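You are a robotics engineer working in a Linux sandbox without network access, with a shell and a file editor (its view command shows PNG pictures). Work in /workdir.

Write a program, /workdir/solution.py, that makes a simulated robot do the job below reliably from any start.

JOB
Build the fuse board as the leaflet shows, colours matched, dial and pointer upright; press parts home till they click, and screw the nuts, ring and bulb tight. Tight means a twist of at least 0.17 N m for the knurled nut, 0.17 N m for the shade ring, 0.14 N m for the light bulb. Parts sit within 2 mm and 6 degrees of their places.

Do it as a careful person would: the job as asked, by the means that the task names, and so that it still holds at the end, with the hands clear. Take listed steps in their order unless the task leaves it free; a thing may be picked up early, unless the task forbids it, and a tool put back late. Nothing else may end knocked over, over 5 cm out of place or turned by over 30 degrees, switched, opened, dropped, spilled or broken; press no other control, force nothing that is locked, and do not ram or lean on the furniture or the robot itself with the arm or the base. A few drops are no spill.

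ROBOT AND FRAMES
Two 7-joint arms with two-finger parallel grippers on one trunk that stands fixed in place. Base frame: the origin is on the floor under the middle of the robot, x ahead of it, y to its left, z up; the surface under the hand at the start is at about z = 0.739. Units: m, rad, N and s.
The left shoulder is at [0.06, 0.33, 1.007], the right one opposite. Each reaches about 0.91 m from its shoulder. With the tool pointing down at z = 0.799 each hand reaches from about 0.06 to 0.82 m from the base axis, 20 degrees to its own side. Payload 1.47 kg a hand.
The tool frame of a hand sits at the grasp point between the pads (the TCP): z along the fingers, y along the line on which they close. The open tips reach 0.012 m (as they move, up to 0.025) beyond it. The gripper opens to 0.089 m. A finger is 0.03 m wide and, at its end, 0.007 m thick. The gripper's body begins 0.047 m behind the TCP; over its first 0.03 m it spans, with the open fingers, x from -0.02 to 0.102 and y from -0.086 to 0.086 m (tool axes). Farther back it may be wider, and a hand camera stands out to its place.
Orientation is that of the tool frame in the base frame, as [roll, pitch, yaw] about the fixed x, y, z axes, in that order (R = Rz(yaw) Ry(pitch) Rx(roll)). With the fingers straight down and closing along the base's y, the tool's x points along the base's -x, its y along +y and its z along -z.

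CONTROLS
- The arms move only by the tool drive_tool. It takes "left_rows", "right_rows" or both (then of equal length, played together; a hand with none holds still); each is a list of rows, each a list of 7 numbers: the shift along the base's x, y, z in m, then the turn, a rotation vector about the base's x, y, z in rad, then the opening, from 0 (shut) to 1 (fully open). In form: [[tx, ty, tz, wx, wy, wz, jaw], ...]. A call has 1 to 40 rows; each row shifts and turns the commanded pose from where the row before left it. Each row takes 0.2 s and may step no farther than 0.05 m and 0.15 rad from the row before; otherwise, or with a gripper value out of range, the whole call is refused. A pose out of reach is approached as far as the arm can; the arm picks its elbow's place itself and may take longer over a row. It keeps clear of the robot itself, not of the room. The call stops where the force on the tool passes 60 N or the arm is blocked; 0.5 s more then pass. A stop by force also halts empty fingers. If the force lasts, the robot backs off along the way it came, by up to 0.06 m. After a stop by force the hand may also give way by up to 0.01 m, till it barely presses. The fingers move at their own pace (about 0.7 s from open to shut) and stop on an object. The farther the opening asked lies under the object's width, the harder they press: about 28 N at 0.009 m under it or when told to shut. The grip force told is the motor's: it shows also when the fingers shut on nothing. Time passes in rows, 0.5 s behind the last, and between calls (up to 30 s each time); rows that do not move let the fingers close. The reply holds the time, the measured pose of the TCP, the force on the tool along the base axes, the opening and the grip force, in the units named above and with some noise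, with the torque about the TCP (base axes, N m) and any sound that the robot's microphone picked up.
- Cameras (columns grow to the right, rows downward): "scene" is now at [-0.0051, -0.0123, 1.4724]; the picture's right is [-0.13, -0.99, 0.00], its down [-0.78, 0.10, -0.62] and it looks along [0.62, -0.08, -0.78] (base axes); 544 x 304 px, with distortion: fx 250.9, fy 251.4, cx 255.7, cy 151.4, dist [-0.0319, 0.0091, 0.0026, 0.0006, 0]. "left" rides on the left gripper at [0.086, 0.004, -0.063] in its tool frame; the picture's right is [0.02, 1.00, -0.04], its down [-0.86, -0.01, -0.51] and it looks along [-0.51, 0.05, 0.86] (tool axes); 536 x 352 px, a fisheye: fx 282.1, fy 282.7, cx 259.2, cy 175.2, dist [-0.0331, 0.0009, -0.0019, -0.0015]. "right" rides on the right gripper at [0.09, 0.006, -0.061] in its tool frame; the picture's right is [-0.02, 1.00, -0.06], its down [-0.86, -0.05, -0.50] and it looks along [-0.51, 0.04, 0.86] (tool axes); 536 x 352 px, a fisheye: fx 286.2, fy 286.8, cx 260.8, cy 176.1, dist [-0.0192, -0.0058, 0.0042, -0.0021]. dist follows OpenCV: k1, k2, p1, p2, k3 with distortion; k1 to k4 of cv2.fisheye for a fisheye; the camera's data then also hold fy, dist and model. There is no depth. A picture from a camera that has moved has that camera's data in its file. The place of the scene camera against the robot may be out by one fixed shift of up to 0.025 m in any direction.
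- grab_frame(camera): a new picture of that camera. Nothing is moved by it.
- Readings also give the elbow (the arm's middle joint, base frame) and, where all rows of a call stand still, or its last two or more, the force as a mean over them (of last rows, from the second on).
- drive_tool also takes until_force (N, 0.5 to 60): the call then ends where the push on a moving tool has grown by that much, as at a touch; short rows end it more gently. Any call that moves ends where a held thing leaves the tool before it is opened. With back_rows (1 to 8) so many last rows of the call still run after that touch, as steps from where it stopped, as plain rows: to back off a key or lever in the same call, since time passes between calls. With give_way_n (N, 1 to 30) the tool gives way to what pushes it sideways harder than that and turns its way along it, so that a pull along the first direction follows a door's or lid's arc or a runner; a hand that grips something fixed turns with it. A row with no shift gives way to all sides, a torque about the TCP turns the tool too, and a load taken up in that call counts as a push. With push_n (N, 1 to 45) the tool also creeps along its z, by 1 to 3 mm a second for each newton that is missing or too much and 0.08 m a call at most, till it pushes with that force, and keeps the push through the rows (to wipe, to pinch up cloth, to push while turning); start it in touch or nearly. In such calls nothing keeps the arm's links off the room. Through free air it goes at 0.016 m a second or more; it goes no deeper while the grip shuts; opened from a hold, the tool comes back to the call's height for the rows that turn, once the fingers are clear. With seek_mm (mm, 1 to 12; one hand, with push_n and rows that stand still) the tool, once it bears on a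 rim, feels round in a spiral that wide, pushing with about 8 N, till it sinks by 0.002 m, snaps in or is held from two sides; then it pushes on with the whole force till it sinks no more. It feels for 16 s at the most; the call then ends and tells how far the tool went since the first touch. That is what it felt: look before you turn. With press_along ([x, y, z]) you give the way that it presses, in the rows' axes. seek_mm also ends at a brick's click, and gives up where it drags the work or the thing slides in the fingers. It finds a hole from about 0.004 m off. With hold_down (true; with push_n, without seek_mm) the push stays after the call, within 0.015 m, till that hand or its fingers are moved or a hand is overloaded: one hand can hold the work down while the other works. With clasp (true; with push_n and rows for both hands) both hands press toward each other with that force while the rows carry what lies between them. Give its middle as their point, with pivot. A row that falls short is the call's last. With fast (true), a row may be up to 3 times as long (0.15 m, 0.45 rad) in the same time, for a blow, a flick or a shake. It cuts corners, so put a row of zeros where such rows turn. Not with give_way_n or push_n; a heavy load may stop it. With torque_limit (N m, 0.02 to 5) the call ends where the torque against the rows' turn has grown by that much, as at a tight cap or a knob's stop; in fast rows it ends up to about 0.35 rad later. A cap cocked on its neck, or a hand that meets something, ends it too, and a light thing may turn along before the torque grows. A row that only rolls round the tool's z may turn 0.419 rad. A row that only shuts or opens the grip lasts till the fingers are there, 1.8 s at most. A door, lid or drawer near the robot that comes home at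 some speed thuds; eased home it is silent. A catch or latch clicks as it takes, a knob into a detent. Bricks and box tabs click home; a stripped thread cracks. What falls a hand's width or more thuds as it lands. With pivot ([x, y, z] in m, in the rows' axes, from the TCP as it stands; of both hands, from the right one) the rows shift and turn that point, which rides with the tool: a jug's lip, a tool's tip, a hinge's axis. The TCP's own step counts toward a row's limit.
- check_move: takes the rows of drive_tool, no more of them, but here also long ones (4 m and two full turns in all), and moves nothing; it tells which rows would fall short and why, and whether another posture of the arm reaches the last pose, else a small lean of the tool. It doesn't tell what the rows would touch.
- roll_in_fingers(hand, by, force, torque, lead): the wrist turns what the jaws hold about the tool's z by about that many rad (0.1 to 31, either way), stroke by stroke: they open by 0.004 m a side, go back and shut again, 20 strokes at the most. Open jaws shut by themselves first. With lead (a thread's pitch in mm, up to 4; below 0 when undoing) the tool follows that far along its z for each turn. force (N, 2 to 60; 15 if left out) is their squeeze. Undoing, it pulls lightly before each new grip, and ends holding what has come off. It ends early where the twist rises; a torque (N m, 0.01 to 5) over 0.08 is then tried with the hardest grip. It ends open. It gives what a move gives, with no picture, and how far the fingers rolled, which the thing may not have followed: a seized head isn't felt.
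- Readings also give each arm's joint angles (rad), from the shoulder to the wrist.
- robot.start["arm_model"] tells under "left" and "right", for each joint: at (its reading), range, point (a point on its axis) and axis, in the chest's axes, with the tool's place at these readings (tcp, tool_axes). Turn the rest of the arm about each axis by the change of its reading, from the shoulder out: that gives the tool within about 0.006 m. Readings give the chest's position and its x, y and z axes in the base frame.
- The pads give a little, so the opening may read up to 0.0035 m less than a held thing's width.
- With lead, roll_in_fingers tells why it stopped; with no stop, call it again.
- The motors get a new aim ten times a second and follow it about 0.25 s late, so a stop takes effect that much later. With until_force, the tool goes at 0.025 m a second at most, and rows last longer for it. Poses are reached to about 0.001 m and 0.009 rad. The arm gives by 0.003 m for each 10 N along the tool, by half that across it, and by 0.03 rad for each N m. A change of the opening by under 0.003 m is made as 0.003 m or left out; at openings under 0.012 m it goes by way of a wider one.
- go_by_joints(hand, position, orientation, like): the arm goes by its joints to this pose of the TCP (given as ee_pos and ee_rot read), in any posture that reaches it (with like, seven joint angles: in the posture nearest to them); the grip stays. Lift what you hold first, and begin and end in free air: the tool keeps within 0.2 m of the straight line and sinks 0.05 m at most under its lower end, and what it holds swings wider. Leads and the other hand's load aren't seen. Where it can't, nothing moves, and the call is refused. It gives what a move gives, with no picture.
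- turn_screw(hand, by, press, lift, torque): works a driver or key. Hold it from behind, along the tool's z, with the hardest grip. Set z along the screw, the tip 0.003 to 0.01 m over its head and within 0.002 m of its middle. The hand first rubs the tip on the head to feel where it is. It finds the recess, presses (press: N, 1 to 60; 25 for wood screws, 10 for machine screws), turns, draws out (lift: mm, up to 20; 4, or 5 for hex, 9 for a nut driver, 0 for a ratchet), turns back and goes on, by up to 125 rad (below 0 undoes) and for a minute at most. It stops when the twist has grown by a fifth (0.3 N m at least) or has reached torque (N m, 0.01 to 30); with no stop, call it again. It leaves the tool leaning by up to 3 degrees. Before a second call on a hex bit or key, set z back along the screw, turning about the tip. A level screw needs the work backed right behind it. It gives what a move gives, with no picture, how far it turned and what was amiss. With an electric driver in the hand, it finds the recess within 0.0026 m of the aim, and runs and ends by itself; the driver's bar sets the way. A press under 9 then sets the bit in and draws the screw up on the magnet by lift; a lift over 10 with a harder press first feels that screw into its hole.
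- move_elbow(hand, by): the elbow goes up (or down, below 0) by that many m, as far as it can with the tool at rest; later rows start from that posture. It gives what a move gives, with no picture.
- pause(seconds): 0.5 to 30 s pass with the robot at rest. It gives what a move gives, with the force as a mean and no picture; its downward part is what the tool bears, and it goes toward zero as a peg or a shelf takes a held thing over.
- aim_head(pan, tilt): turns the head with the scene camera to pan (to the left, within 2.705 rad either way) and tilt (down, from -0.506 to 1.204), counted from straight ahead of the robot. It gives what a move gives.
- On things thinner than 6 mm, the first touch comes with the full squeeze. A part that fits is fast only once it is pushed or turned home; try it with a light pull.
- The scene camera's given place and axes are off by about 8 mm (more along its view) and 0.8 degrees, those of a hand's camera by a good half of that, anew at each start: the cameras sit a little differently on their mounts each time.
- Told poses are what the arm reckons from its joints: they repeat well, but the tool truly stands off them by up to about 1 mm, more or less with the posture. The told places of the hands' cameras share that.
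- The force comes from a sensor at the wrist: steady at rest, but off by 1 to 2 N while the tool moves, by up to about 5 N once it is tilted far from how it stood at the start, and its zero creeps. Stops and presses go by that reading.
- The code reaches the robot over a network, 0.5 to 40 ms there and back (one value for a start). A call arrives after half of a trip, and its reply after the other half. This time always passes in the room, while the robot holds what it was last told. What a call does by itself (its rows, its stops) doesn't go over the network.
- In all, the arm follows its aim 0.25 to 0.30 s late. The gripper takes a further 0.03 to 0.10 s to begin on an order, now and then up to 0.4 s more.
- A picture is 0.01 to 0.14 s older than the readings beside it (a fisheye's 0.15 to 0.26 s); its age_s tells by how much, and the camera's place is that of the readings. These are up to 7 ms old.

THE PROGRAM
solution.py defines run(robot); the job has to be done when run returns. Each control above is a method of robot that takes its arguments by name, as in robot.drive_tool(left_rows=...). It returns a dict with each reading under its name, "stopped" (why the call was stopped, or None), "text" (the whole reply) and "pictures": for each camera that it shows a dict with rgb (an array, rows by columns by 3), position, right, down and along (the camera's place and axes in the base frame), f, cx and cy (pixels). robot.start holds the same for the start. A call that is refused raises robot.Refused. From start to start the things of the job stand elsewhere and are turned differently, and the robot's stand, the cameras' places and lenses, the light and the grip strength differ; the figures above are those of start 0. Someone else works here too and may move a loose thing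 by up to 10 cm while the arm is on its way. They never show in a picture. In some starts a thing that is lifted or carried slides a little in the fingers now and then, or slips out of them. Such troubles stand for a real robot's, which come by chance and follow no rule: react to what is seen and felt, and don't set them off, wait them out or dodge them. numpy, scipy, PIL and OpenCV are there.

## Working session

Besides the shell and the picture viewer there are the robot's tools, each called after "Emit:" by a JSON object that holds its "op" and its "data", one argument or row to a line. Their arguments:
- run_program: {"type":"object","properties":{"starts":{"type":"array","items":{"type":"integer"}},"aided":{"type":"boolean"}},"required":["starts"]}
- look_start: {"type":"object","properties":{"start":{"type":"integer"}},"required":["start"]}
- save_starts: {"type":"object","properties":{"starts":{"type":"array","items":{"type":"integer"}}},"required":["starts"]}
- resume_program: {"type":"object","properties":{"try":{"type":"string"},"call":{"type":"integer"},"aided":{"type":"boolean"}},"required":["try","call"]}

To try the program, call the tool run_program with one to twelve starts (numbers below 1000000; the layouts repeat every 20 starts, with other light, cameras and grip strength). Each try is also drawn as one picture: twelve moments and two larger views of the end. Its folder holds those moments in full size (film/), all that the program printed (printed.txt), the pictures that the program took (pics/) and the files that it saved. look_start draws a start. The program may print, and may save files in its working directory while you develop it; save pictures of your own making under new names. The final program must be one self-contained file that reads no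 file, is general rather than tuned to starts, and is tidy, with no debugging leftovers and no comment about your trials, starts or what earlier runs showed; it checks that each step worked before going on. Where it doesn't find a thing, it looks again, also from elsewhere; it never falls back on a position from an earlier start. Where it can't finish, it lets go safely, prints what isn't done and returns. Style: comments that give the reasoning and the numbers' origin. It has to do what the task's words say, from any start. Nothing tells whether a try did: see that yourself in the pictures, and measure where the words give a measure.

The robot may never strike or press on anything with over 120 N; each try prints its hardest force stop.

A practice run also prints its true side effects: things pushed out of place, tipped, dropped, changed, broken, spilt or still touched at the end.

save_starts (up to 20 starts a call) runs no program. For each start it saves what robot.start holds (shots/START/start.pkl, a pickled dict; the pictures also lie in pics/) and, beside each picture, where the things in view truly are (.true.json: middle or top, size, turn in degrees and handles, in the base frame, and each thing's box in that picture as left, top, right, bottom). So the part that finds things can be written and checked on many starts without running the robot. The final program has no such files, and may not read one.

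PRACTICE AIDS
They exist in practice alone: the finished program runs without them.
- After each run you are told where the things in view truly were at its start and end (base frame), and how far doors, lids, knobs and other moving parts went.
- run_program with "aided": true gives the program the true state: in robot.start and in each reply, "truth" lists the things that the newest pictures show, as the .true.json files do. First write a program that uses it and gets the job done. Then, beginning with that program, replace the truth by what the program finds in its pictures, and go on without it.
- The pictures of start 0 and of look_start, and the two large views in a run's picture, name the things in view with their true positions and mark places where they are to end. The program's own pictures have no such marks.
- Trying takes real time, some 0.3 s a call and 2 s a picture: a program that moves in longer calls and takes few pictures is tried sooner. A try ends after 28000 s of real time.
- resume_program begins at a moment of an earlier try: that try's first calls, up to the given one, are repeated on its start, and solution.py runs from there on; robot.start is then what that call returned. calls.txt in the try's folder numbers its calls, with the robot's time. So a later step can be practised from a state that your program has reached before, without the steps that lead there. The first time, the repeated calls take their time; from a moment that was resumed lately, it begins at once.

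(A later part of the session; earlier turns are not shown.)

View /workdir/v/a.png

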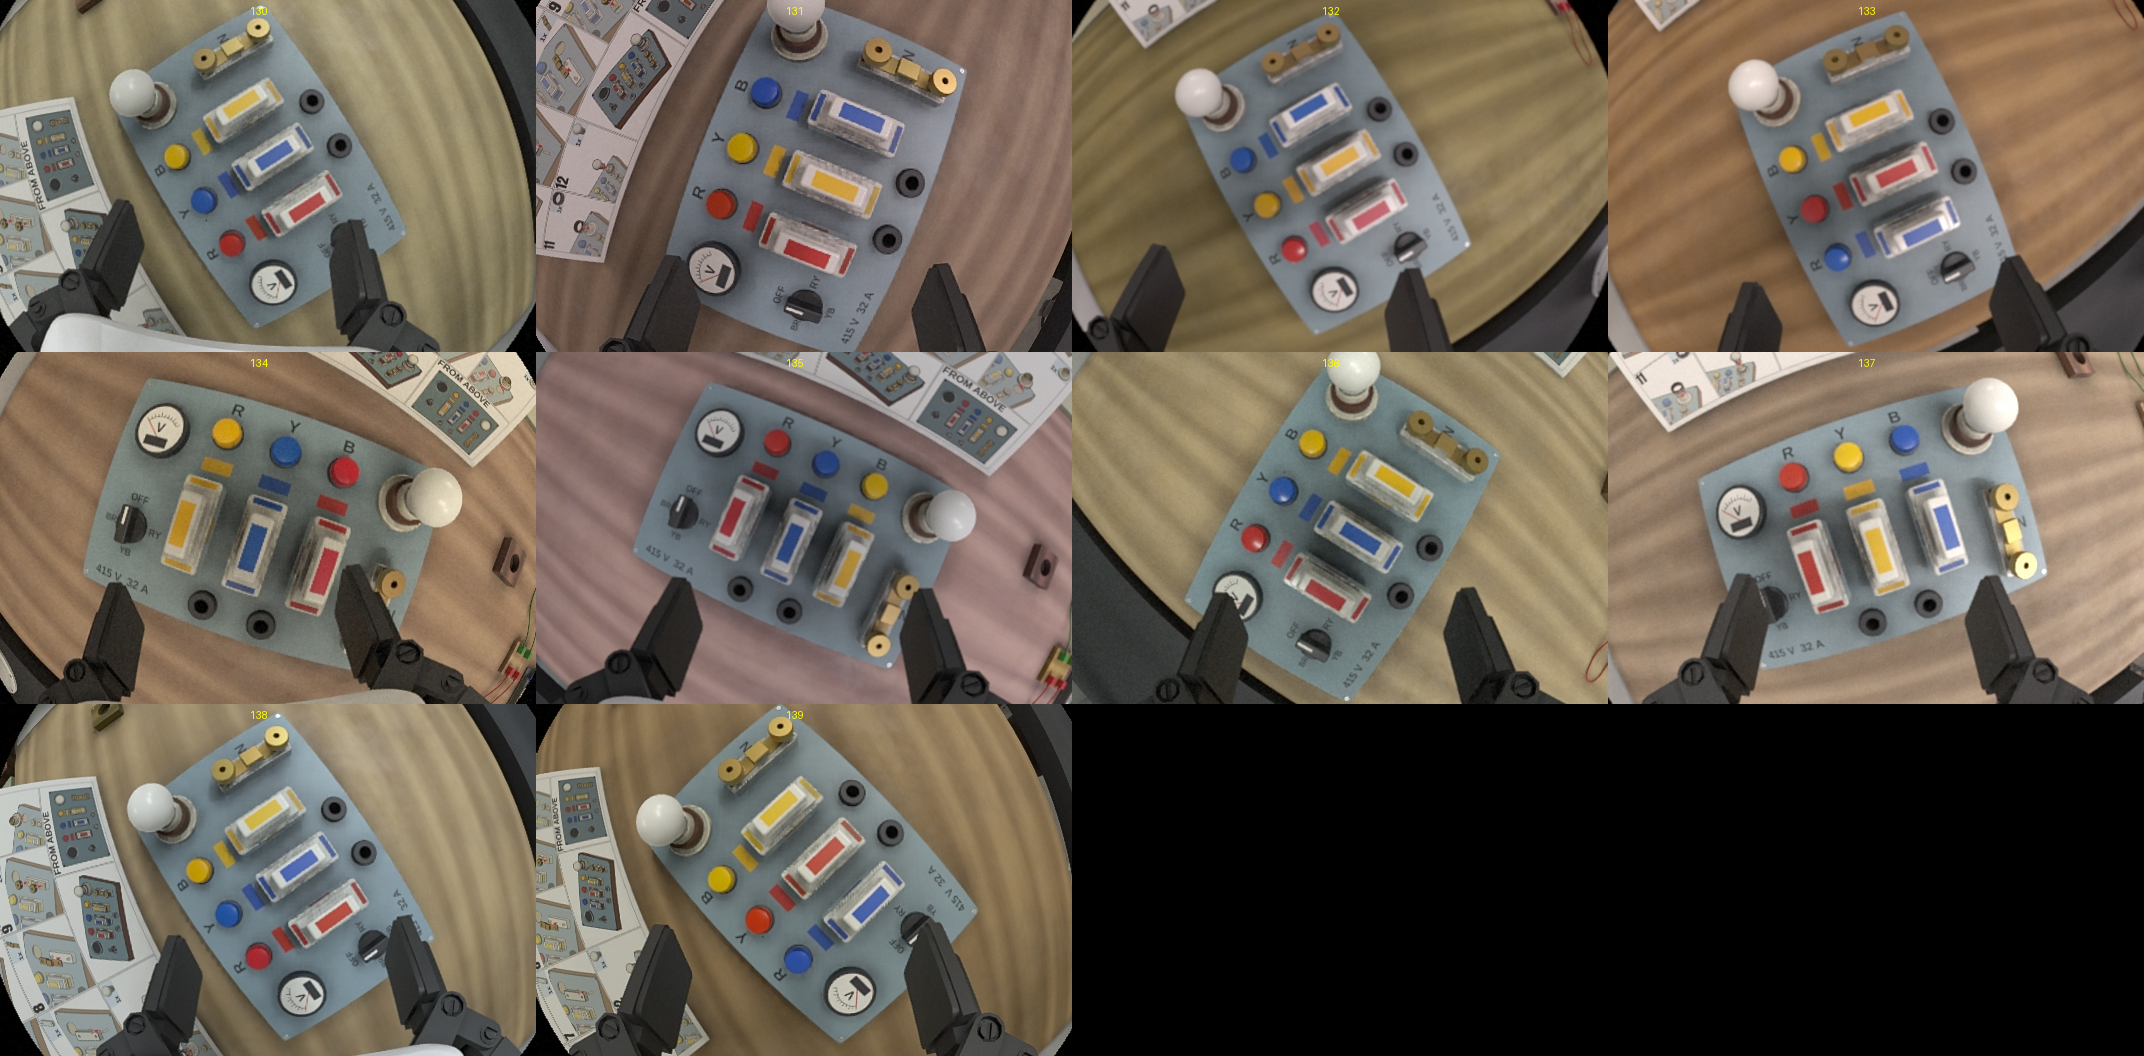

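Emit:
{"op": "run_program", "data": {
  "starts": [140,141,142,143,144,145,146,147,148,149]
}}

```text
start 140: the program ran to its end; ended at 2003 s after 1319 calls; force stops 0; side effects: none; picture: runs/058_start140/film.png
truly, at the start (base frame, m): fuse board middle [0.677, -0.101, 0.772], turned -87.0 degrees; neutral block middle [0.434, 0.261, 0.748], turned -15.0 degrees; brass link middle [0.442, -0.178, 0.745], turned 33.0 degrees; red-marked fuse base middle [0.647, -0.435, 0.753], turned 89.0 degrees; red-marked fuse carrier middle [0.644, -0.492, 0.752], turned 83.0 degrees; pilot lamp middle [0.692, 0.17, 0.753], turned -145.0 degrees; blue-marked fuse base middle [0.759, 0.313, 0.753], turned -77.0 degrees; blue-marked fuse carrier middle [0.828, 0.075, 0.752], turned -107.0 degrees; pilot lamp middle [0.831, 0.0, 0.753], turned 74.0 degrees; yellow-marked fuse base middle [0.663, -0.382, 0.753], turned -85.0 degrees; yellow-marked fuse carrier middle [0.612, 0.286, 0.752], turned 71.0 degrees; pilot lamp middle [0.689, 0.1, 0.753], turned 31.0 degrees; voltmeter middle [0.592, -0.306, 0.755], turned -119.0 degrees; selector knob middle [0.475, 0.194, 0.75], turned -73.0 degrees; cable bush middle [0.872, -0.539, 0.75], turned -16.0 degrees; cable bush middle [0.38, 0.002, 0.75], turned 161.0 degrees
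truly, at the end (base frame, m): fuse board middle [0.672, -0.104, 0.772], turned -87.0 degrees; neutral block middle [0.637, -0.219, 0.786], turned -87.0 degrees; brass link middle [0.637, -0.219, 0.8], turned 93.0 degrees; red-marked fuse base middle [0.653, -0.053, 0.791], turned 93.0 degrees; red-marked fuse carrier middle [0.653, -0.053, 0.808], turned -88.0 degrees; pilot lamp middle [0.734, -0.049, 0.776], turned -149.0 degrees; blue-marked fuse base middle [0.655, -0.105, 0.791], turned -87.0 degrees; blue-marked fuse carrier middle [0.655, -0.105, 0.808], turned 93.0 degrees; pilot lamp middle [0.737, -0.101, 0.776], turned 113.0 degrees; yellow-marked fuse base middle [0.658, -0.157, 0.791], turned 93.0 degrees; yellow-marked fuse carrier middle [0.658, -0.157, 0.808], turned -87.0 degrees; pilot lamp middle [0.739, -0.152, 0.776], turned 88.0 degrees; voltmeter middle [0.719, 0.01, 0.774], turned -88.0 degrees; selector knob middle [0.63, 0.006, 0.788], turned -87.0 degrees; cable bush middle [0.59, -0.082, 0.776], turned -21.0 degrees; cable bush middle [0.592, -0.134, 0.776], turned -167.0 degrees
pilot lamp: the fingers shut on nothing; trying again
The fuse board is built.

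start 141: the program ran to its end; ended at 1935 s after 1338 calls; force stops 0; side effects: none; picture: runs/058_start141/film.png
truly, at the start (base frame, m): fuse board middle [0.624, 0.03, 0.772], turned -79.0 degrees; neutral block middle [0.388, -0.012, 0.746], turned 41.0 degrees; brass link middle [0.445, -0.11, 0.743], turned -175.0 degrees; yellow-marked fuse base middle [0.579, 0.359, 0.751], turned 0.0 degrees; yellow-marked fuse carrier middle [0.507, -0.351, 0.75], turned -119.0 degrees; pilot lamp middle [0.762, 0.25, 0.751], turned -44.0 degrees; red-marked fuse base middle [0.357, 0.338, 0.751], turned 130.0 degrees; red-marked fuse carrier middle [0.797, 0.344, 0.75], turned -107.0 degrees; pilot lamp middle [0.477, 0.356, 0.751], turned -19.0 degrees; blue-marked fuse base middle [0.751, 0.418, 0.751], turned 72.0 degrees; blue-marked fuse carrier middle [0.852, -0.44, 0.75], turned -98.0 degrees; pilot lamp middle [0.522, 0.247, 0.751], turned 92.0 degrees; voltmeter middle [0.656, 0.262, 0.754], turned -103.0 degrees; selector knob middle [0.569, -0.272, 0.748], turned -113.0 degrees; cable bush middle [0.705, -0.269, 0.748], turned 26.0 degrees; cable bush middle [0.37, -0.316, 0.748], turned 128.0 degrees
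truly, at the end (base frame, m): fuse board middle [0.623, 0.03, 0.772], turned -80.0 degrees; neutral block middle [0.602, -0.097, 0.786], turned -80.0 degrees; brass link middle [0.602, -0.098, 0.801], turned 101.0 degrees; yellow-marked fuse base middle [0.595, 0.081, 0.791], turned -80.0 degrees; yellow-marked fuse carrier middle [0.595, 0.081, 0.81], turned 100.0 degrees; pilot lamp middle [0.681, 0.097, 0.776], turned -130.0 degrees; red-marked fuse base middle [0.606, 0.026, 0.791], turned 100.0 degrees; red-marked fuse carrier middle [0.606, 0.026, 0.81], turned 100.0 degrees; pilot lamp middle [0.691, 0.042, 0.776], turned 86.0 degrees; blue-marked fuse base middle [0.616, -0.028, 0.791], turned 100.0 degrees; blue-marked fuse carrier middle [0.616, -0.028, 0.81], turned -80.0 degrees; pilot lamp middle [0.701, -0.013, 0.776], turned -144.0 degrees; voltmeter middle [0.656, 0.157, 0.774], turned -81.0 degrees; selector knob middle [0.563, 0.14, 0.789], turned -79.0 degrees; cable bush middle [0.533, 0.042, 0.776], turned -27.0 degrees; cable bush middle [0.543, -0.014, 0.776], turned -100.0 degrees
fuse base: it has slid in the fingers; trying again
The fuse board is built.

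start 142: the program ran to its end; ended at 1886 s after 1222 calls; force stops 0; side effects: none; picture: runs/058_start142/film.png
truly, at the start (base frame, m): fuse board middle [0.629, 0.057, 0.773], turned -71.0 degrees; neutral block middle [0.457, -0.052, 0.747], turned 114.0 degrees; brass link middle [0.543, -0.188, 0.744], turned 124.0 degrees; red-marked fuse base middle [0.784, 0.225, 0.752], turned 0.0 degrees; red-marked fuse carrier middle [0.87, -0.226, 0.751], turned -93.0 degrees; pilot lamp middle [0.463, 0.3, 0.752], turned -7.0 degrees; blue-marked fuse base middle [0.705, 0.406, 0.752], turned -136.0 degrees; blue-marked fuse carrier middle [0.858, 0.414, 0.751], turned -69.0 degrees; pilot lamp middle [0.675, 0.545, 0.752], turned -48.0 degrees; yellow-marked fuse base middle [0.604, 0.336, 0.752], turned 89.0 degrees; yellow-marked fuse carrier middle [0.66, -0.206, 0.751], turned 32.0 degrees; pilot lamp middle [0.573, 0.538, 0.752], turned -176.0 degrees; voltmeter middle [0.418, 0.128, 0.755], turned 117.0 degrees; selector knob middle [0.48, -0.428, 0.749], turned -119.0 degrees; cable bush middle [0.862, -0.299, 0.749], turned 149.0 degrees; cable bush middle [0.69, -0.139, 0.749], turned -80.0 degrees
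truly, at the end (base frame, m): fuse board middle [0.628, 0.057, 0.773], turned -70.0 degrees; neutral block middle [0.627, -0.072, 0.788], turned 109.0 degrees; brass link middle [0.628, -0.072, 0.803], turned 110.0 degrees; red-marked fuse base middle [0.593, 0.103, 0.793], turned -70.0 degrees; red-marked fuse carrier middle [0.593, 0.103, 0.811], turned 110.0 degrees; pilot lamp middle [0.674, 0.132, 0.777], turned -148.0 degrees; blue-marked fuse base middle [0.611, 0.051, 0.793], turned -70.0 degrees; blue-marked fuse carrier middle [0.611, 0.051, 0.811], turned 110.0 degrees; pilot lamp middle [0.693, 0.08, 0.777], turned 100.0 degrees; yellow-marked fuse base middle [0.63, -0.001, 0.793], turned -71.0 degrees; yellow-marked fuse carrier middle [0.63, -0.001, 0.812], turned -70.0 degrees; pilot lamp middle [0.711, 0.028, 0.777], turned -101.0 degrees; voltmeter middle [0.641, 0.187, 0.775], turned -70.0 degrees; selector knob middle [0.552, 0.156, 0.79], turned -70.0 degrees; cable bush middle [0.537, 0.054, 0.777], turned 147.0 degrees; cable bush middle [0.556, 0.001, 0.777], turned 33.0 degrees
cable bush: the fingers shut on nothing; trying again
pilot lamp: the hand met something; trying again
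brass link: it was not where it had been; trying again
knurled nut: the hand met something; trying again
knurled nut: the hand met something; trying again
knurled nut: the grip is askew; trying again
knurled nut: the hand met something; trying again
knurled nut: the hand met something; trying again
knurled nut: the hand met something; trying again
knurled nut: it was not where it had been; trying again
knurled nut: the hand met something; trying again
knurled nut: the grip is askew; trying again
knurled nut: the grip is askew; trying again
knurled nut: the grip is askew; trying again
knurled nut: the grip is askew; trying again
knurled nut: the hand met something; trying again
Not done: the knurled nut could not be fitted; still to be fitted: knurled nut, knurled nut, lamp holder, shade ring, light bulb

start 143: the program ran to its end; ended at 1694 s after 1122 calls; force stops 0; side effects: none; picture: runs/058_start143/film.png
truly, at the start (base frame, m): fuse board middle [0.587, 0.082, 0.77], turned -100.0 degrees; neutral block middle [0.657, 0.308, 0.744], turned 121.0 degrees; brass link middle [0.38, -0.071, 0.741], turned 94.0 degrees; red-marked fuse base middle [0.375, 0.3, 0.749], turned 85.0 degrees; red-marked fuse carrier middle [0.548, 0.38, 0.748], turned 160.0 degrees; pilot lamp middle [0.361, 0.369, 0.749], turned -113.0 degrees; blue-marked fuse base middle [0.746, 0.298, 0.749], turned -166.0 degrees; blue-marked fuse carrier middle [0.708, 0.469, 0.748], turned -50.0 degrees; pilot lamp middle [0.595, 0.548, 0.749], turned -92.0 degrees; yellow-marked fuse base middle [0.456, -0.162, 0.749], turned 45.0 degrees; yellow-marked fuse carrier middle [0.258, 0.288, 0.748], turned -160.0 degrees; pilot lamp middle [0.456, 0.434,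 0.749], turned -15.0 degrees; voltmeter middle [0.569, -0.162, 0.752], turned 113.0 degrees; selector knob middle [0.571, -0.385, 0.746], turned 61.0 degrees; cable bush middle [0.672, -0.158, 0.745], turned 74.0 degrees; cable bush middle [0.756, -0.172, 0.745], turned 18.0 degrees
truly, at the end (base frame, m): fuse board middle [0.587, 0.082, 0.77], turned -100.0 degrees; neutral block middle [0.657, 0.308, 0.744], turned 121.0 degrees; brass link middle [0.38, -0.071, 0.741], turned 94.0 degrees; red-marked fuse base middle [0.578, 0.141, 0.79], turned 80.0 degrees; red-marked fuse carrier middle [0.578, 0.141, 0.811], turned -100.0 degrees; pilot lamp middle [0.666, 0.126, 0.775], turned -133.0 degrees; blue-marked fuse base middle [0.568, 0.085, 0.79], turned -100.0 degrees; blue-marked fuse carrier middle [0.597, 0.059, 0.815], turned 80.0 degrees; pilot lamp middle [0.656, 0.07, 0.775], turned -94.0 degrees; yellow-marked fuse base middle [0.558, 0.028, 0.79], turned 80.0 degrees; yellow-marked fuse carrier middle [0.558, 0.028, 0.81], turned -100.0 degrees; pilot lamp middle [0.647, 0.013, 0.775], turned -60.0 degrees; voltmeter middle [0.664, 0.193, 0.773], turned -100.0 degrees; selector knob middle [0.568, 0.209, 0.788], turned -100.0 degrees; cable bush middle [0.494, 0.068, 0.775], turned 156.0 degrees; cable bush middle [0.504, 0.125, 0.775], turned -21.0 degrees
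pilot lamp: it has slid in the fingers; trying again
fuse carrier: it did not go in; trying again
fuse carrier: it slipped out of the fingers; trying again
fuse carrier: the fingers shut on nothing; trying again
fuse carrier: it had to be pushed into the open; trying again
fuse carrier: the hand met something; trying again
fuse carrier: the hand met something; trying again
fuse carrier: the hand met something; trying again
fuse carrier: the hand met something; trying again
fuse carrier: the hand met something; trying again
fuse carrier: the hand met something; trying again
fuse carrier: the hand met something; trying again
fuse carrier: the hand met something; trying again
fuse carrier: the hand met something; trying again
fuse carrier: it had to be pushed into the open; trying again
Not done: the fuse carrier could not be fitted; still to be fitted: fuse carrier, neutral block, brass link, knurled nut, knurled nut, lamp holder, shade ring, light bulb

start 144: the program ran to its end; ended at 1957 s after 1377 calls; force stops 0; side effects: none; picture: runs/058_start144/film.png
truly, at the start (base frame, m): fuse board middle [0.612, -0.021, 0.785], turned -79.0 degrees; neutral block middle [0.609, -0.24, 0.759], turned 79.0 degrees; brass link middle [0.683, 0.267, 0.756], turned 68.0 degrees; blue-marked fuse base middle [0.482, 0.362, 0.764], turned -168.0 degrees; blue-marked fuse carrier middle [0.506, 0.213, 0.763], turned 39.0 degrees; pilot lamp middle [0.811, 0.231, 0.764], turned 48.0 degrees; yellow-marked fuse base middle [0.408, -0.469, 0.764], turned -160.0 degrees; yellow-marked fuse carrier middle [0.595, -0.453, 0.763], turned 71.0 degrees; pilot lamp middle [0.758, 0.007, 0.764], turned -52.0 degrees; red-marked fuse base middle [0.752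, 0.398, 0.764], turned 86.0 degrees; red-marked fuse carrier middle [0.41, 0.256, 0.763], turned 23.0 degrees; pilot lamp middle [0.654, 0.331, 0.764], turned 11.0 degrees; voltmeter middle [0.389, -0.141, 0.767], turned -142.0 degrees; selector knob middle [0.347, 0.083, 0.761], turned -12.0 degrees; cable bush middle [0.815, -0.466, 0.761], turned 21.0 degrees; cable bush middle [0.739, -0.287, 0.761], turned -126.0 degrees
truly, at the end (base frame, m): fuse board middle [0.611, -0.021, 0.785], turned -79.0 degrees; neutral block middle [0.591, -0.15, 0.8], turned 101.0 degrees; brass link middle [0.59, -0.15, 0.815], turned 101.0 degrees; blue-marked fuse base middle [0.582, 0.03, 0.805], turned 101.0 degrees; blue-marked fuse carrier middle [0.582, 0.03, 0.824], turned -79.0 degrees; pilot lamp middle [0.668, 0.047, 0.789], turned -126.0 degrees; yellow-marked fuse base middle [0.593, -0.025, 0.805], turned -78.0 degrees; yellow-marked fuse carrier middle [0.593, -0.025, 0.824], turned -79.0 degrees; pilot lamp middle [0.679, -0.008, 0.789], turned 176.0 degrees; red-marked fuse base middle [0.604, -0.08, 0.805], turned 101.0 degrees; red-marked fuse carrier middle [0.604, -0.08, 0.824], turned -78.0 degrees; pilot lamp middle [0.69, -0.063, 0.789], turned 145.0 degrees; voltmeter middle [0.643, 0.108, 0.787], turned -79.0 degrees; selector knob middle [0.548, 0.089, 0.802], turned -79.0 degrees; cable bush middle [0.53, -0.066, 0.789], turned 61.0 degrees; cable bush middle [0.519, -0.01, 0.789], turned -94.0 degrees
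The fuse board is built.

start 145: the program ran to its end; ended at 1958 s after 1281 calls; force stops 0; side effects: none; picture: runs/058_start145/film.png
truly, at the start (base frame, m): fuse board middle [0.596, -0.096, 0.768], turned -90.0 degrees; neutral block middle [0.577, 0.209, 0.741], turned -57.0 degrees; brass link middle [0.481, -0.425, 0.738], turned -119.0 degrees; yellow-marked fuse base middle [0.513, -0.513, 0.746], turned 84.0 degrees; yellow-marked fuse carrier middle [0.363, -0.139, 0.745], turned 59.0 degrees; pilot lamp middle [0.723, 0.315, 0.746], turned 132.0 degrees; red-marked fuse base middle [0.412, 0.275, 0.746], turned 169.0 degrees; red-marked fuse carrier middle [0.526, -0.315, 0.745], turned -97.0 degrees; pilot lamp middle [0.805, 0.134, 0.746], turned -73.0 degrees; blue-marked fuse base middle [0.679, -0.371, 0.746], turned 160.0 degrees; blue-marked fuse carrier middle [0.715, 0.128, 0.745], turned 173.0 degrees; pilot lamp middle [0.36, 0.121, 0.746], turned -35.0 degrees; voltmeter middle [0.903, 0.252, 0.749], turned -70.0 degrees; selector knob middle [0.461, -0.36, 0.743], turned -75.0 degrees; cable bush middle [0.748, -0.133, 0.743], turned -167.0 degrees; cable bush middle [0.342, -0.195, 0.743], turned 9.0 degrees
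truly, at the end (base frame, m): fuse board middle [0.595, -0.096, 0.768], turned -90.0 degrees; neutral block middle [0.549, -0.221, 0.783], turned -90.0 degrees; brass link middle [0.549, -0.222, 0.799], turned -90.0 degrees; yellow-marked fuse base middle [0.576, -0.039, 0.788], turned 90.0 degrees; yellow-marked fuse carrier middle [0.576, -0.039, 0.808], turned -90.0 degrees; pilot lamp middle [0.666, -0.039, 0.772], turned -19.0 degrees; red-marked fuse base middle [0.576, -0.096, 0.788], turned 90.0 degrees; red-marked fuse carrier middle [0.576, -0.096, 0.808], turned 90.0 degrees; pilot lamp middle [0.666, -0.096, 0.772], turned -29.0 degrees; blue-marked fuse base middle [0.576, -0.153, 0.788], turned -90.0 degrees; blue-marked fuse carrier middle [0.576, -0.153, 0.808], turned 90.0 degrees; pilot lamp middle [0.666, -0.153, 0.772], turned -60.0 degrees; voltmeter middle [0.652, 0.027, 0.77], turned -91.0 degrees; selector knob middle [0.554, 0.027, 0.786], turned -90.0 degrees; cable bush middle [0.505, -0.067, 0.772], turned 23.0 degrees; cable bush middle [0.505, -0.125, 0.772], turned -23.0 degrees
The fuse board is built.

start 146: the program ran to its end; ended at 2065 s after 1365 calls; force stops 0; side effects: none; picture: runs/058_start146/film.png
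truly, at the start (base frame, m): fuse board middle [0.669, 0.057, 0.777], turned -77.0 degrees; neutral block middle [0.571, 0.408, 0.753], turned 45.0 degrees; brass link middle [0.642, -0.15, 0.75], turned 120.0 degrees; yellow-marked fuse base middle [0.619, 0.283, 0.757], turned 46.0 degrees; yellow-marked fuse carrier middle [0.506, 0.095, 0.756], turned 12.0 degrees; pilot lamp middle [0.828, -0.024, 0.757], turned -91.0 degrees; red-marked fuse base middle [0.664, 0.534, 0.757], turned -1.0 degrees; red-marked fuse carrier middle [0.44, 0.23, 0.756], turned -54.0 degrees; pilot lamp middle [0.461, 0.174, 0.757], turned 88.0 degrees; blue-marked fuse base middle [0.415, -0.066, 0.757], turned -30.0 degrees; blue-marked fuse carrier middle [0.734, 0.342, 0.756], turned -118.0 degrees; pilot lamp middle [0.483, 0.406, 0.757], turned 18.0 degrees; voltmeter middle [0.804, 0.405, 0.76], turned 176.0 degrees; selector knob middle [0.723, -0.364, 0.755], turned 54.0 degrees; cable bush middle [0.749, -0.179, 0.754], turned -122.0 degrees; cable bush middle [0.509, -0.324, 0.754], turned -122.0 degrees
truly, at the end (base frame, m): fuse board middle [0.658, 0.061, 0.777], turned -79.0 degrees; neutral block middle [0.639, -0.059, 0.791], turned -79.0 degrees; brass link middle [0.638, -0.058, 0.805], turned 101.0 degrees; yellow-marked fuse base middle [0.631, 0.109, 0.795], turned 101.0 degrees; yellow-marked fuse carrier middle [0.631, 0.109, 0.813], turned -80.0 degrees; pilot lamp middle [0.712, 0.124, 0.781], turned -136.0 degrees; red-marked fuse base middle [0.641, 0.058, 0.795], turned 101.0 degrees; red-marked fuse carrier middle [0.641, 0.058, 0.813], turned 100.0 degrees; pilot lamp middle [0.721, 0.073, 0.781], turned 50.0 degrees; blue-marked fuse base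 middle [0.651, 0.006, 0.795], turned 101.0 degrees; blue-marked fuse carrier middle [0.651, 0.006, 0.813], turned 101.0 degrees; pilot lamp middle [0.731, 0.022, 0.781], turned 123.0 degrees; voltmeter middle [0.688, 0.181, 0.779], turned -80.0 degrees; selector knob middle [0.601, 0.164, 0.793], turned -79.0 degrees; cable bush middle [0.583, 0.019, 0.781], turned -48.0 degrees; cable bush middle [0.573, 0.072, 0.781], turned -117.0 degrees
The fuse board is built.

start 147: the program ran to its end; ended at 2040 s after 1362 calls; force stops 0; side effects: none; picture: runs/058_start147/film.png
truly, at the start (base frame, m): fuse board middle [0.625, -0.024, 0.782], turned -96.0 degrees; neutral block middle [0.417, 0.04, 0.754], turned -178.0 degrees; brass link middle [0.694, -0.266, 0.751], turned -118.0 degrees; yellow-marked fuse base middle [0.404, -0.327, 0.76], turned 61.0 degrees; yellow-marked fuse carrier middle [0.462, 0.416, 0.759], turned -106.0 degrees; pilot lamp middle [0.66, 0.344, 0.76], turned -97.0 degrees; blue-marked fuse base middle [0.403, 0.275, 0.76], turned 93.0 degrees; blue-marked fuse carrier middle [0.749, 0.297, 0.759], turned -46.0 degrees; pilot lamp middle [0.602, 0.456, 0.76], turned -66.0 degrees; red-marked fuse base middle [0.565, 0.268, 0.76], turned -99.0 degrees; red-marked fuse carrier middle [0.771, 0.42, 0.759], turned -137.0 degrees; pilot lamp middle [0.727, 0.227, 0.76], turned -160.0 degrees; voltmeter middle [0.578, 0.205, 0.763], turned -87.0 degrees; selector knob middle [0.787, -0.432, 0.756], turned 27.0 degrees; cable bush middle [0.601, -0.276, 0.756], turned -21.0 degrees; knurled nut middle [0.839, -0.262, 0.754], turned -29.0 degrees
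truly, at the end (base frame, m): fuse board middle [0.624, -0.024, 0.782], turned -97.0 degrees; neutral block middle [0.561, -0.147, 0.797], turned 84.0 degrees; brass link middle [0.562, -0.146, 0.814], turned -97.0 degrees; yellow-marked fuse base middle [0.611, 0.038, 0.803], turned -96.0 degrees; yellow-marked fuse carrier middle [0.611, 0.038, 0.823], turned 83.0 degrees; pilot lamp middle [0.704, 0.027, 0.787], turned 38.0 degrees; blue-marked fuse base middle [0.605, -0.021, 0.803], turned 83.0 degrees; blue-marked fuse carrier middle [0.605, -0.021, 0.823], turned 84.0 degrees; pilot lamp middle [0.697, -0.032, 0.787], turned 88.0 degrees; red-marked fuse base middle [0.598, -0.08, 0.803], turned -97.0 degrees; red-marked fuse carrier middle [0.598, -0.08, 0.823], turned -96.0 degrees; pilot lamp middle [0.69, -0.091, 0.787], turned 178.0 degrees; voltmeter middle [0.698, 0.096, 0.784], turned -97.0 degrees; selector knob middle [0.597, 0.108, 0.8], turned -97.0 degrees; cable bush middle [0.535, 0.017, 0.786], turned -168.0 degrees; cable bush middle [0.528, -0.043, 0.786], turned 56.0 degrees
The fuse board is built.

start 148: the program ran to its end; ended at 2029 s after 1400 calls; force stops 0; side effects: none; picture: runs/058_start148/film.png
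truly, at the start (base frame, m): fuse board middle [0.594, 0.262, 0.766], turned -88.0 degrees; neutral block middle [0.348, -0.007, 0.74], turned -87.0 degrees; brass link middle [0.344, 0.154, 0.737], turned -57.0 degrees; red-marked fuse base middle [0.546, 0.663, 0.745], turned -112.0 degrees; red-marked fuse carrier middle [0.827, -0.027, 0.744], turned 110.0 degrees; pilot lamp middle [0.751, 0.373, 0.745], turned 152.0 degrees; blue-marked fuse base middle [0.619, 0.514, 0.745], turned -67.0 degrees; blue-marked fuse carrier middle [0.834, 0.565, 0.744], turned -39.0 degrees; pilot lamp middle [0.476, 0.498, 0.745], turned -8.0 degrees; yellow-marked fuse base middle [0.417, 0.404, 0.745], turned 168.0 degrees; yellow-marked fuse carrier middle [0.755, 0.297, 0.744], turned -1.0 degrees; pilot lamp middle [0.484, 0.604, 0.745], turned -56.0 degrees; voltmeter middle [0.585, -0.221, 0.748], turned 65.0 degrees; selector knob middle [0.803, 0.669, 0.742], turned 1.0 degrees; cable bush middle [0.566, 0.03, 0.742], turned -169.0 degrees; cable bush middle [0.495, -0.217, 0.742], turned -51.0 degrees
truly, at the end (base frame, m): fuse board middle [0.59, 0.264, 0.766], turned -88.0 degrees; neutral block middle [0.55, 0.14, 0.78], turned -88.0 degrees; brass link middle [0.549, 0.141, 0.796], turned -88.0 degrees; red-marked fuse base middle [0.57, 0.319, 0.785], turned 92.0 degrees; red-marked fuse carrier middle [0.57, 0.319, 0.804], turned 92.0 degrees; pilot lamp middle [0.657, 0.321, 0.77], turned 103.0 degrees; blue-marked fuse base middle [0.572, 0.263, 0.785], turned -88.0 degrees; blue-marked fuse carrier middle [0.572, 0.263, 0.805], turned -88.0 degrees; pilot lamp middle [0.659, 0.266, 0.77], turned 96.0 degrees; yellow-marked fuse base middle [0.574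, 0.207, 0.785], turned 92.0 degrees; yellow-marked fuse carrier middle [0.574, 0.207, 0.804], turned 92.0 degrees; pilot lamp middle [0.661, 0.21, 0.77], turned -34.0 degrees; voltmeter middle [0.642, 0.385, 0.768], turned -88.0 degrees; selector knob middle [0.547, 0.382, 0.783], turned -89.0 degrees; cable bush middle [0.504, 0.233, 0.77], turned -90.0 degrees; cable bush middle [0.502, 0.289, 0.77], turned -36.0 degrees
cable bush: the fingers shut on nothing; trying again
pilot lamp: it has slid in the fingers; trying again
selector knob: it has slid in the fingers; trying again
The fuse board is built.

start 149: the program ran to its end; ended at 1966 s after 1348 calls; force stops 0; side effects: none; picture: runs/058_start149/film.png
truly, at the start (base frame, m): fuse board middle [0.61, 0.04, 0.777], turned -93.0 degrees; neutral block middle [0.412, -0.321, 0.75], turned 94.0 degrees; brass link middle [0.337, -0.179, 0.747], turned -33.0 degrees; blue-marked fuse base middle [0.662, 0.3, 0.755], turned 161.0 degrees; blue-marked fuse carrier middle [0.429, 0.261, 0.754], turned -21.0 degrees; pilot lamp middle [0.579, 0.519, 0.755], turned -46.0 degrees; yellow-marked fuse base middle [0.52, 0.29, 0.755], turned -32.0 degrees; yellow-marked fuse carrier middle [0.858, -0.371, 0.754], turned 69.0 degrees; pilot lamp middle [0.722, 0.261, 0.755], turned -12.0 degrees; red-marked fuse base middle [0.511, 0.464, 0.755], turned -9.0 degrees; red-marked fuse carrier middle [0.393, 0.08, 0.754], turned 86.0 degrees; pilot lamp middle [0.697, 0.449, 0.755], turned -142.0 degrees; voltmeter middle [0.625, -0.224, 0.758], turned -101.0 degrees; selector knob middle [0.645, -0.425, 0.752], turned -174.0 degrees; cable bush middle [0.39, -0.03, 0.752], turned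 -1.0 degrees; cable bush middle [0.746, -0.17, 0.752], turned 139.0 degrees
truly, at the end (base frame, m): fuse board middle [0.61, 0.039, 0.777], turned -93.0 degrees; neutral block middle [0.556, -0.085, 0.792], turned 87.0 degrees; brass link middle [0.556, -0.085, 0.808], turned -93.0 degrees; blue-marked fuse base middle [0.594, 0.098, 0.798], turned 87.0 degrees; blue-marked fuse carrier middle [0.594, 0.098, 0.818], turned 87.0 degrees; pilot lamp middle [0.685, 0.094, 0.782], turned -149.0 degrees; yellow-marked fuse base middle [0.591, 0.04, 0.798], turned -93.0 degrees; yellow-marked fuse carrier middle [0.591, 0.04, 0.818], turned -93.0 degrees; pilot lamp middle [0.682, 0.035, 0.782], turned -155.0 degrees; red-marked fuse base middle [0.588, -0.018, 0.798], turned 87.0 degrees; red-marked fuse carrier middle [0.588, -0.018, 0.818], turned -93.0 degrees; pilot lamp middle [0.679, -0.023, 0.782], turned 121.0 degrees; voltmeter middle [0.675, 0.161, 0.779], turned -93.0 degrees; selector knob middle [0.575, 0.166, 0.795], turned -93.0 degrees; cable bush middle [0.517, 0.014, 0.782], turned -40.0 degrees; cable bush middle [0.52, 0.074, 0.782], turned 160.0 degrees
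The fuse board is built.
```

```bash
cd /workdir && ls runs/058_start142 runs/058_start143 && cat runs/058_start142/printed.txt && cat runs/058_start143/printed.txt && wc -l src/*.py && ls runs/058_start142/pics | wc -l && ls runs/058_start143/pics | wc -l
```

```text
runs/058_start142:
calls.txt
film
film.png
pics
printed.txt
solution.py

runs/058_start143:
calls.txt
film
film.png
pics
printed.txt
solution.py
cable bush: the fingers shut on nothing; trying again
pilot lamp: the hand met something; trying again
brass link: it was not where it had been; trying again
knurled nut: the hand met something; trying again
knurled nut: the hand met something; trying again
knurled nut: the grip is askew; trying again
knurled nut: the hand met something; trying again
knurled nut: the hand met something; trying again
knurled nut: the hand met something; trying again
knurled nut: it was not where it had been; trying again
knurled nut: the hand met something; trying again
knurled nut: the grip is askew; trying again
knurled nut: the grip is askew; trying again
knurled nut: the grip is askew; trying again
knurled nut: the grip is askew; trying again
knurled nut: the hand met something; trying again
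Not done: the knurled nut could not be fitted; still to be fitted: knurled nut, knurled nut, lamp holder, shade ring, light bulb
pilot lamp: it has slid in the fingers; trying again
fuse carrier: it did not go in; trying again
fuse carrier: it slipped out of the fingers; trying again
fuse carrier: the fingers shut on nothing; trying again
fuse carrier: it had to be pushed into the open; trying again
fuse carrier: the hand met something; trying again
fuse carrier: the hand met something; trying again
fuse carrier: the hand met something; trying again
fuse carrier: the hand met something; trying again
fuse carrier: the hand met something; trying again
fuse carrier: the hand met something; trying again
fuse carrier: the hand met something; trying again
fuse carrier: the hand met something; trying again
fuse carrier: the hand met something; trying again
fuse carrier: it had to be pushed into the open; trying again
Not done: the fuse carrier could not be fitted; still to be fitted: fuse carrier, neutral block, brass link, knurled nut, knurled nut, lamp holder, shade ring, light bulb
    85 src/a_head.py
   276 src/b_shapes.py
   193 src/c_view.py
    78 src/d_kin.py
   170 src/e_bench.py
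   348 src/f_arm.py
   121 src/g_kinds.py
   177 src/h_find.py
   203 src/i_plan.py
   264 src/j_scene.py
   173 src/k_errand.py
   466 src/l_job.py
  2554 total
370
330
```

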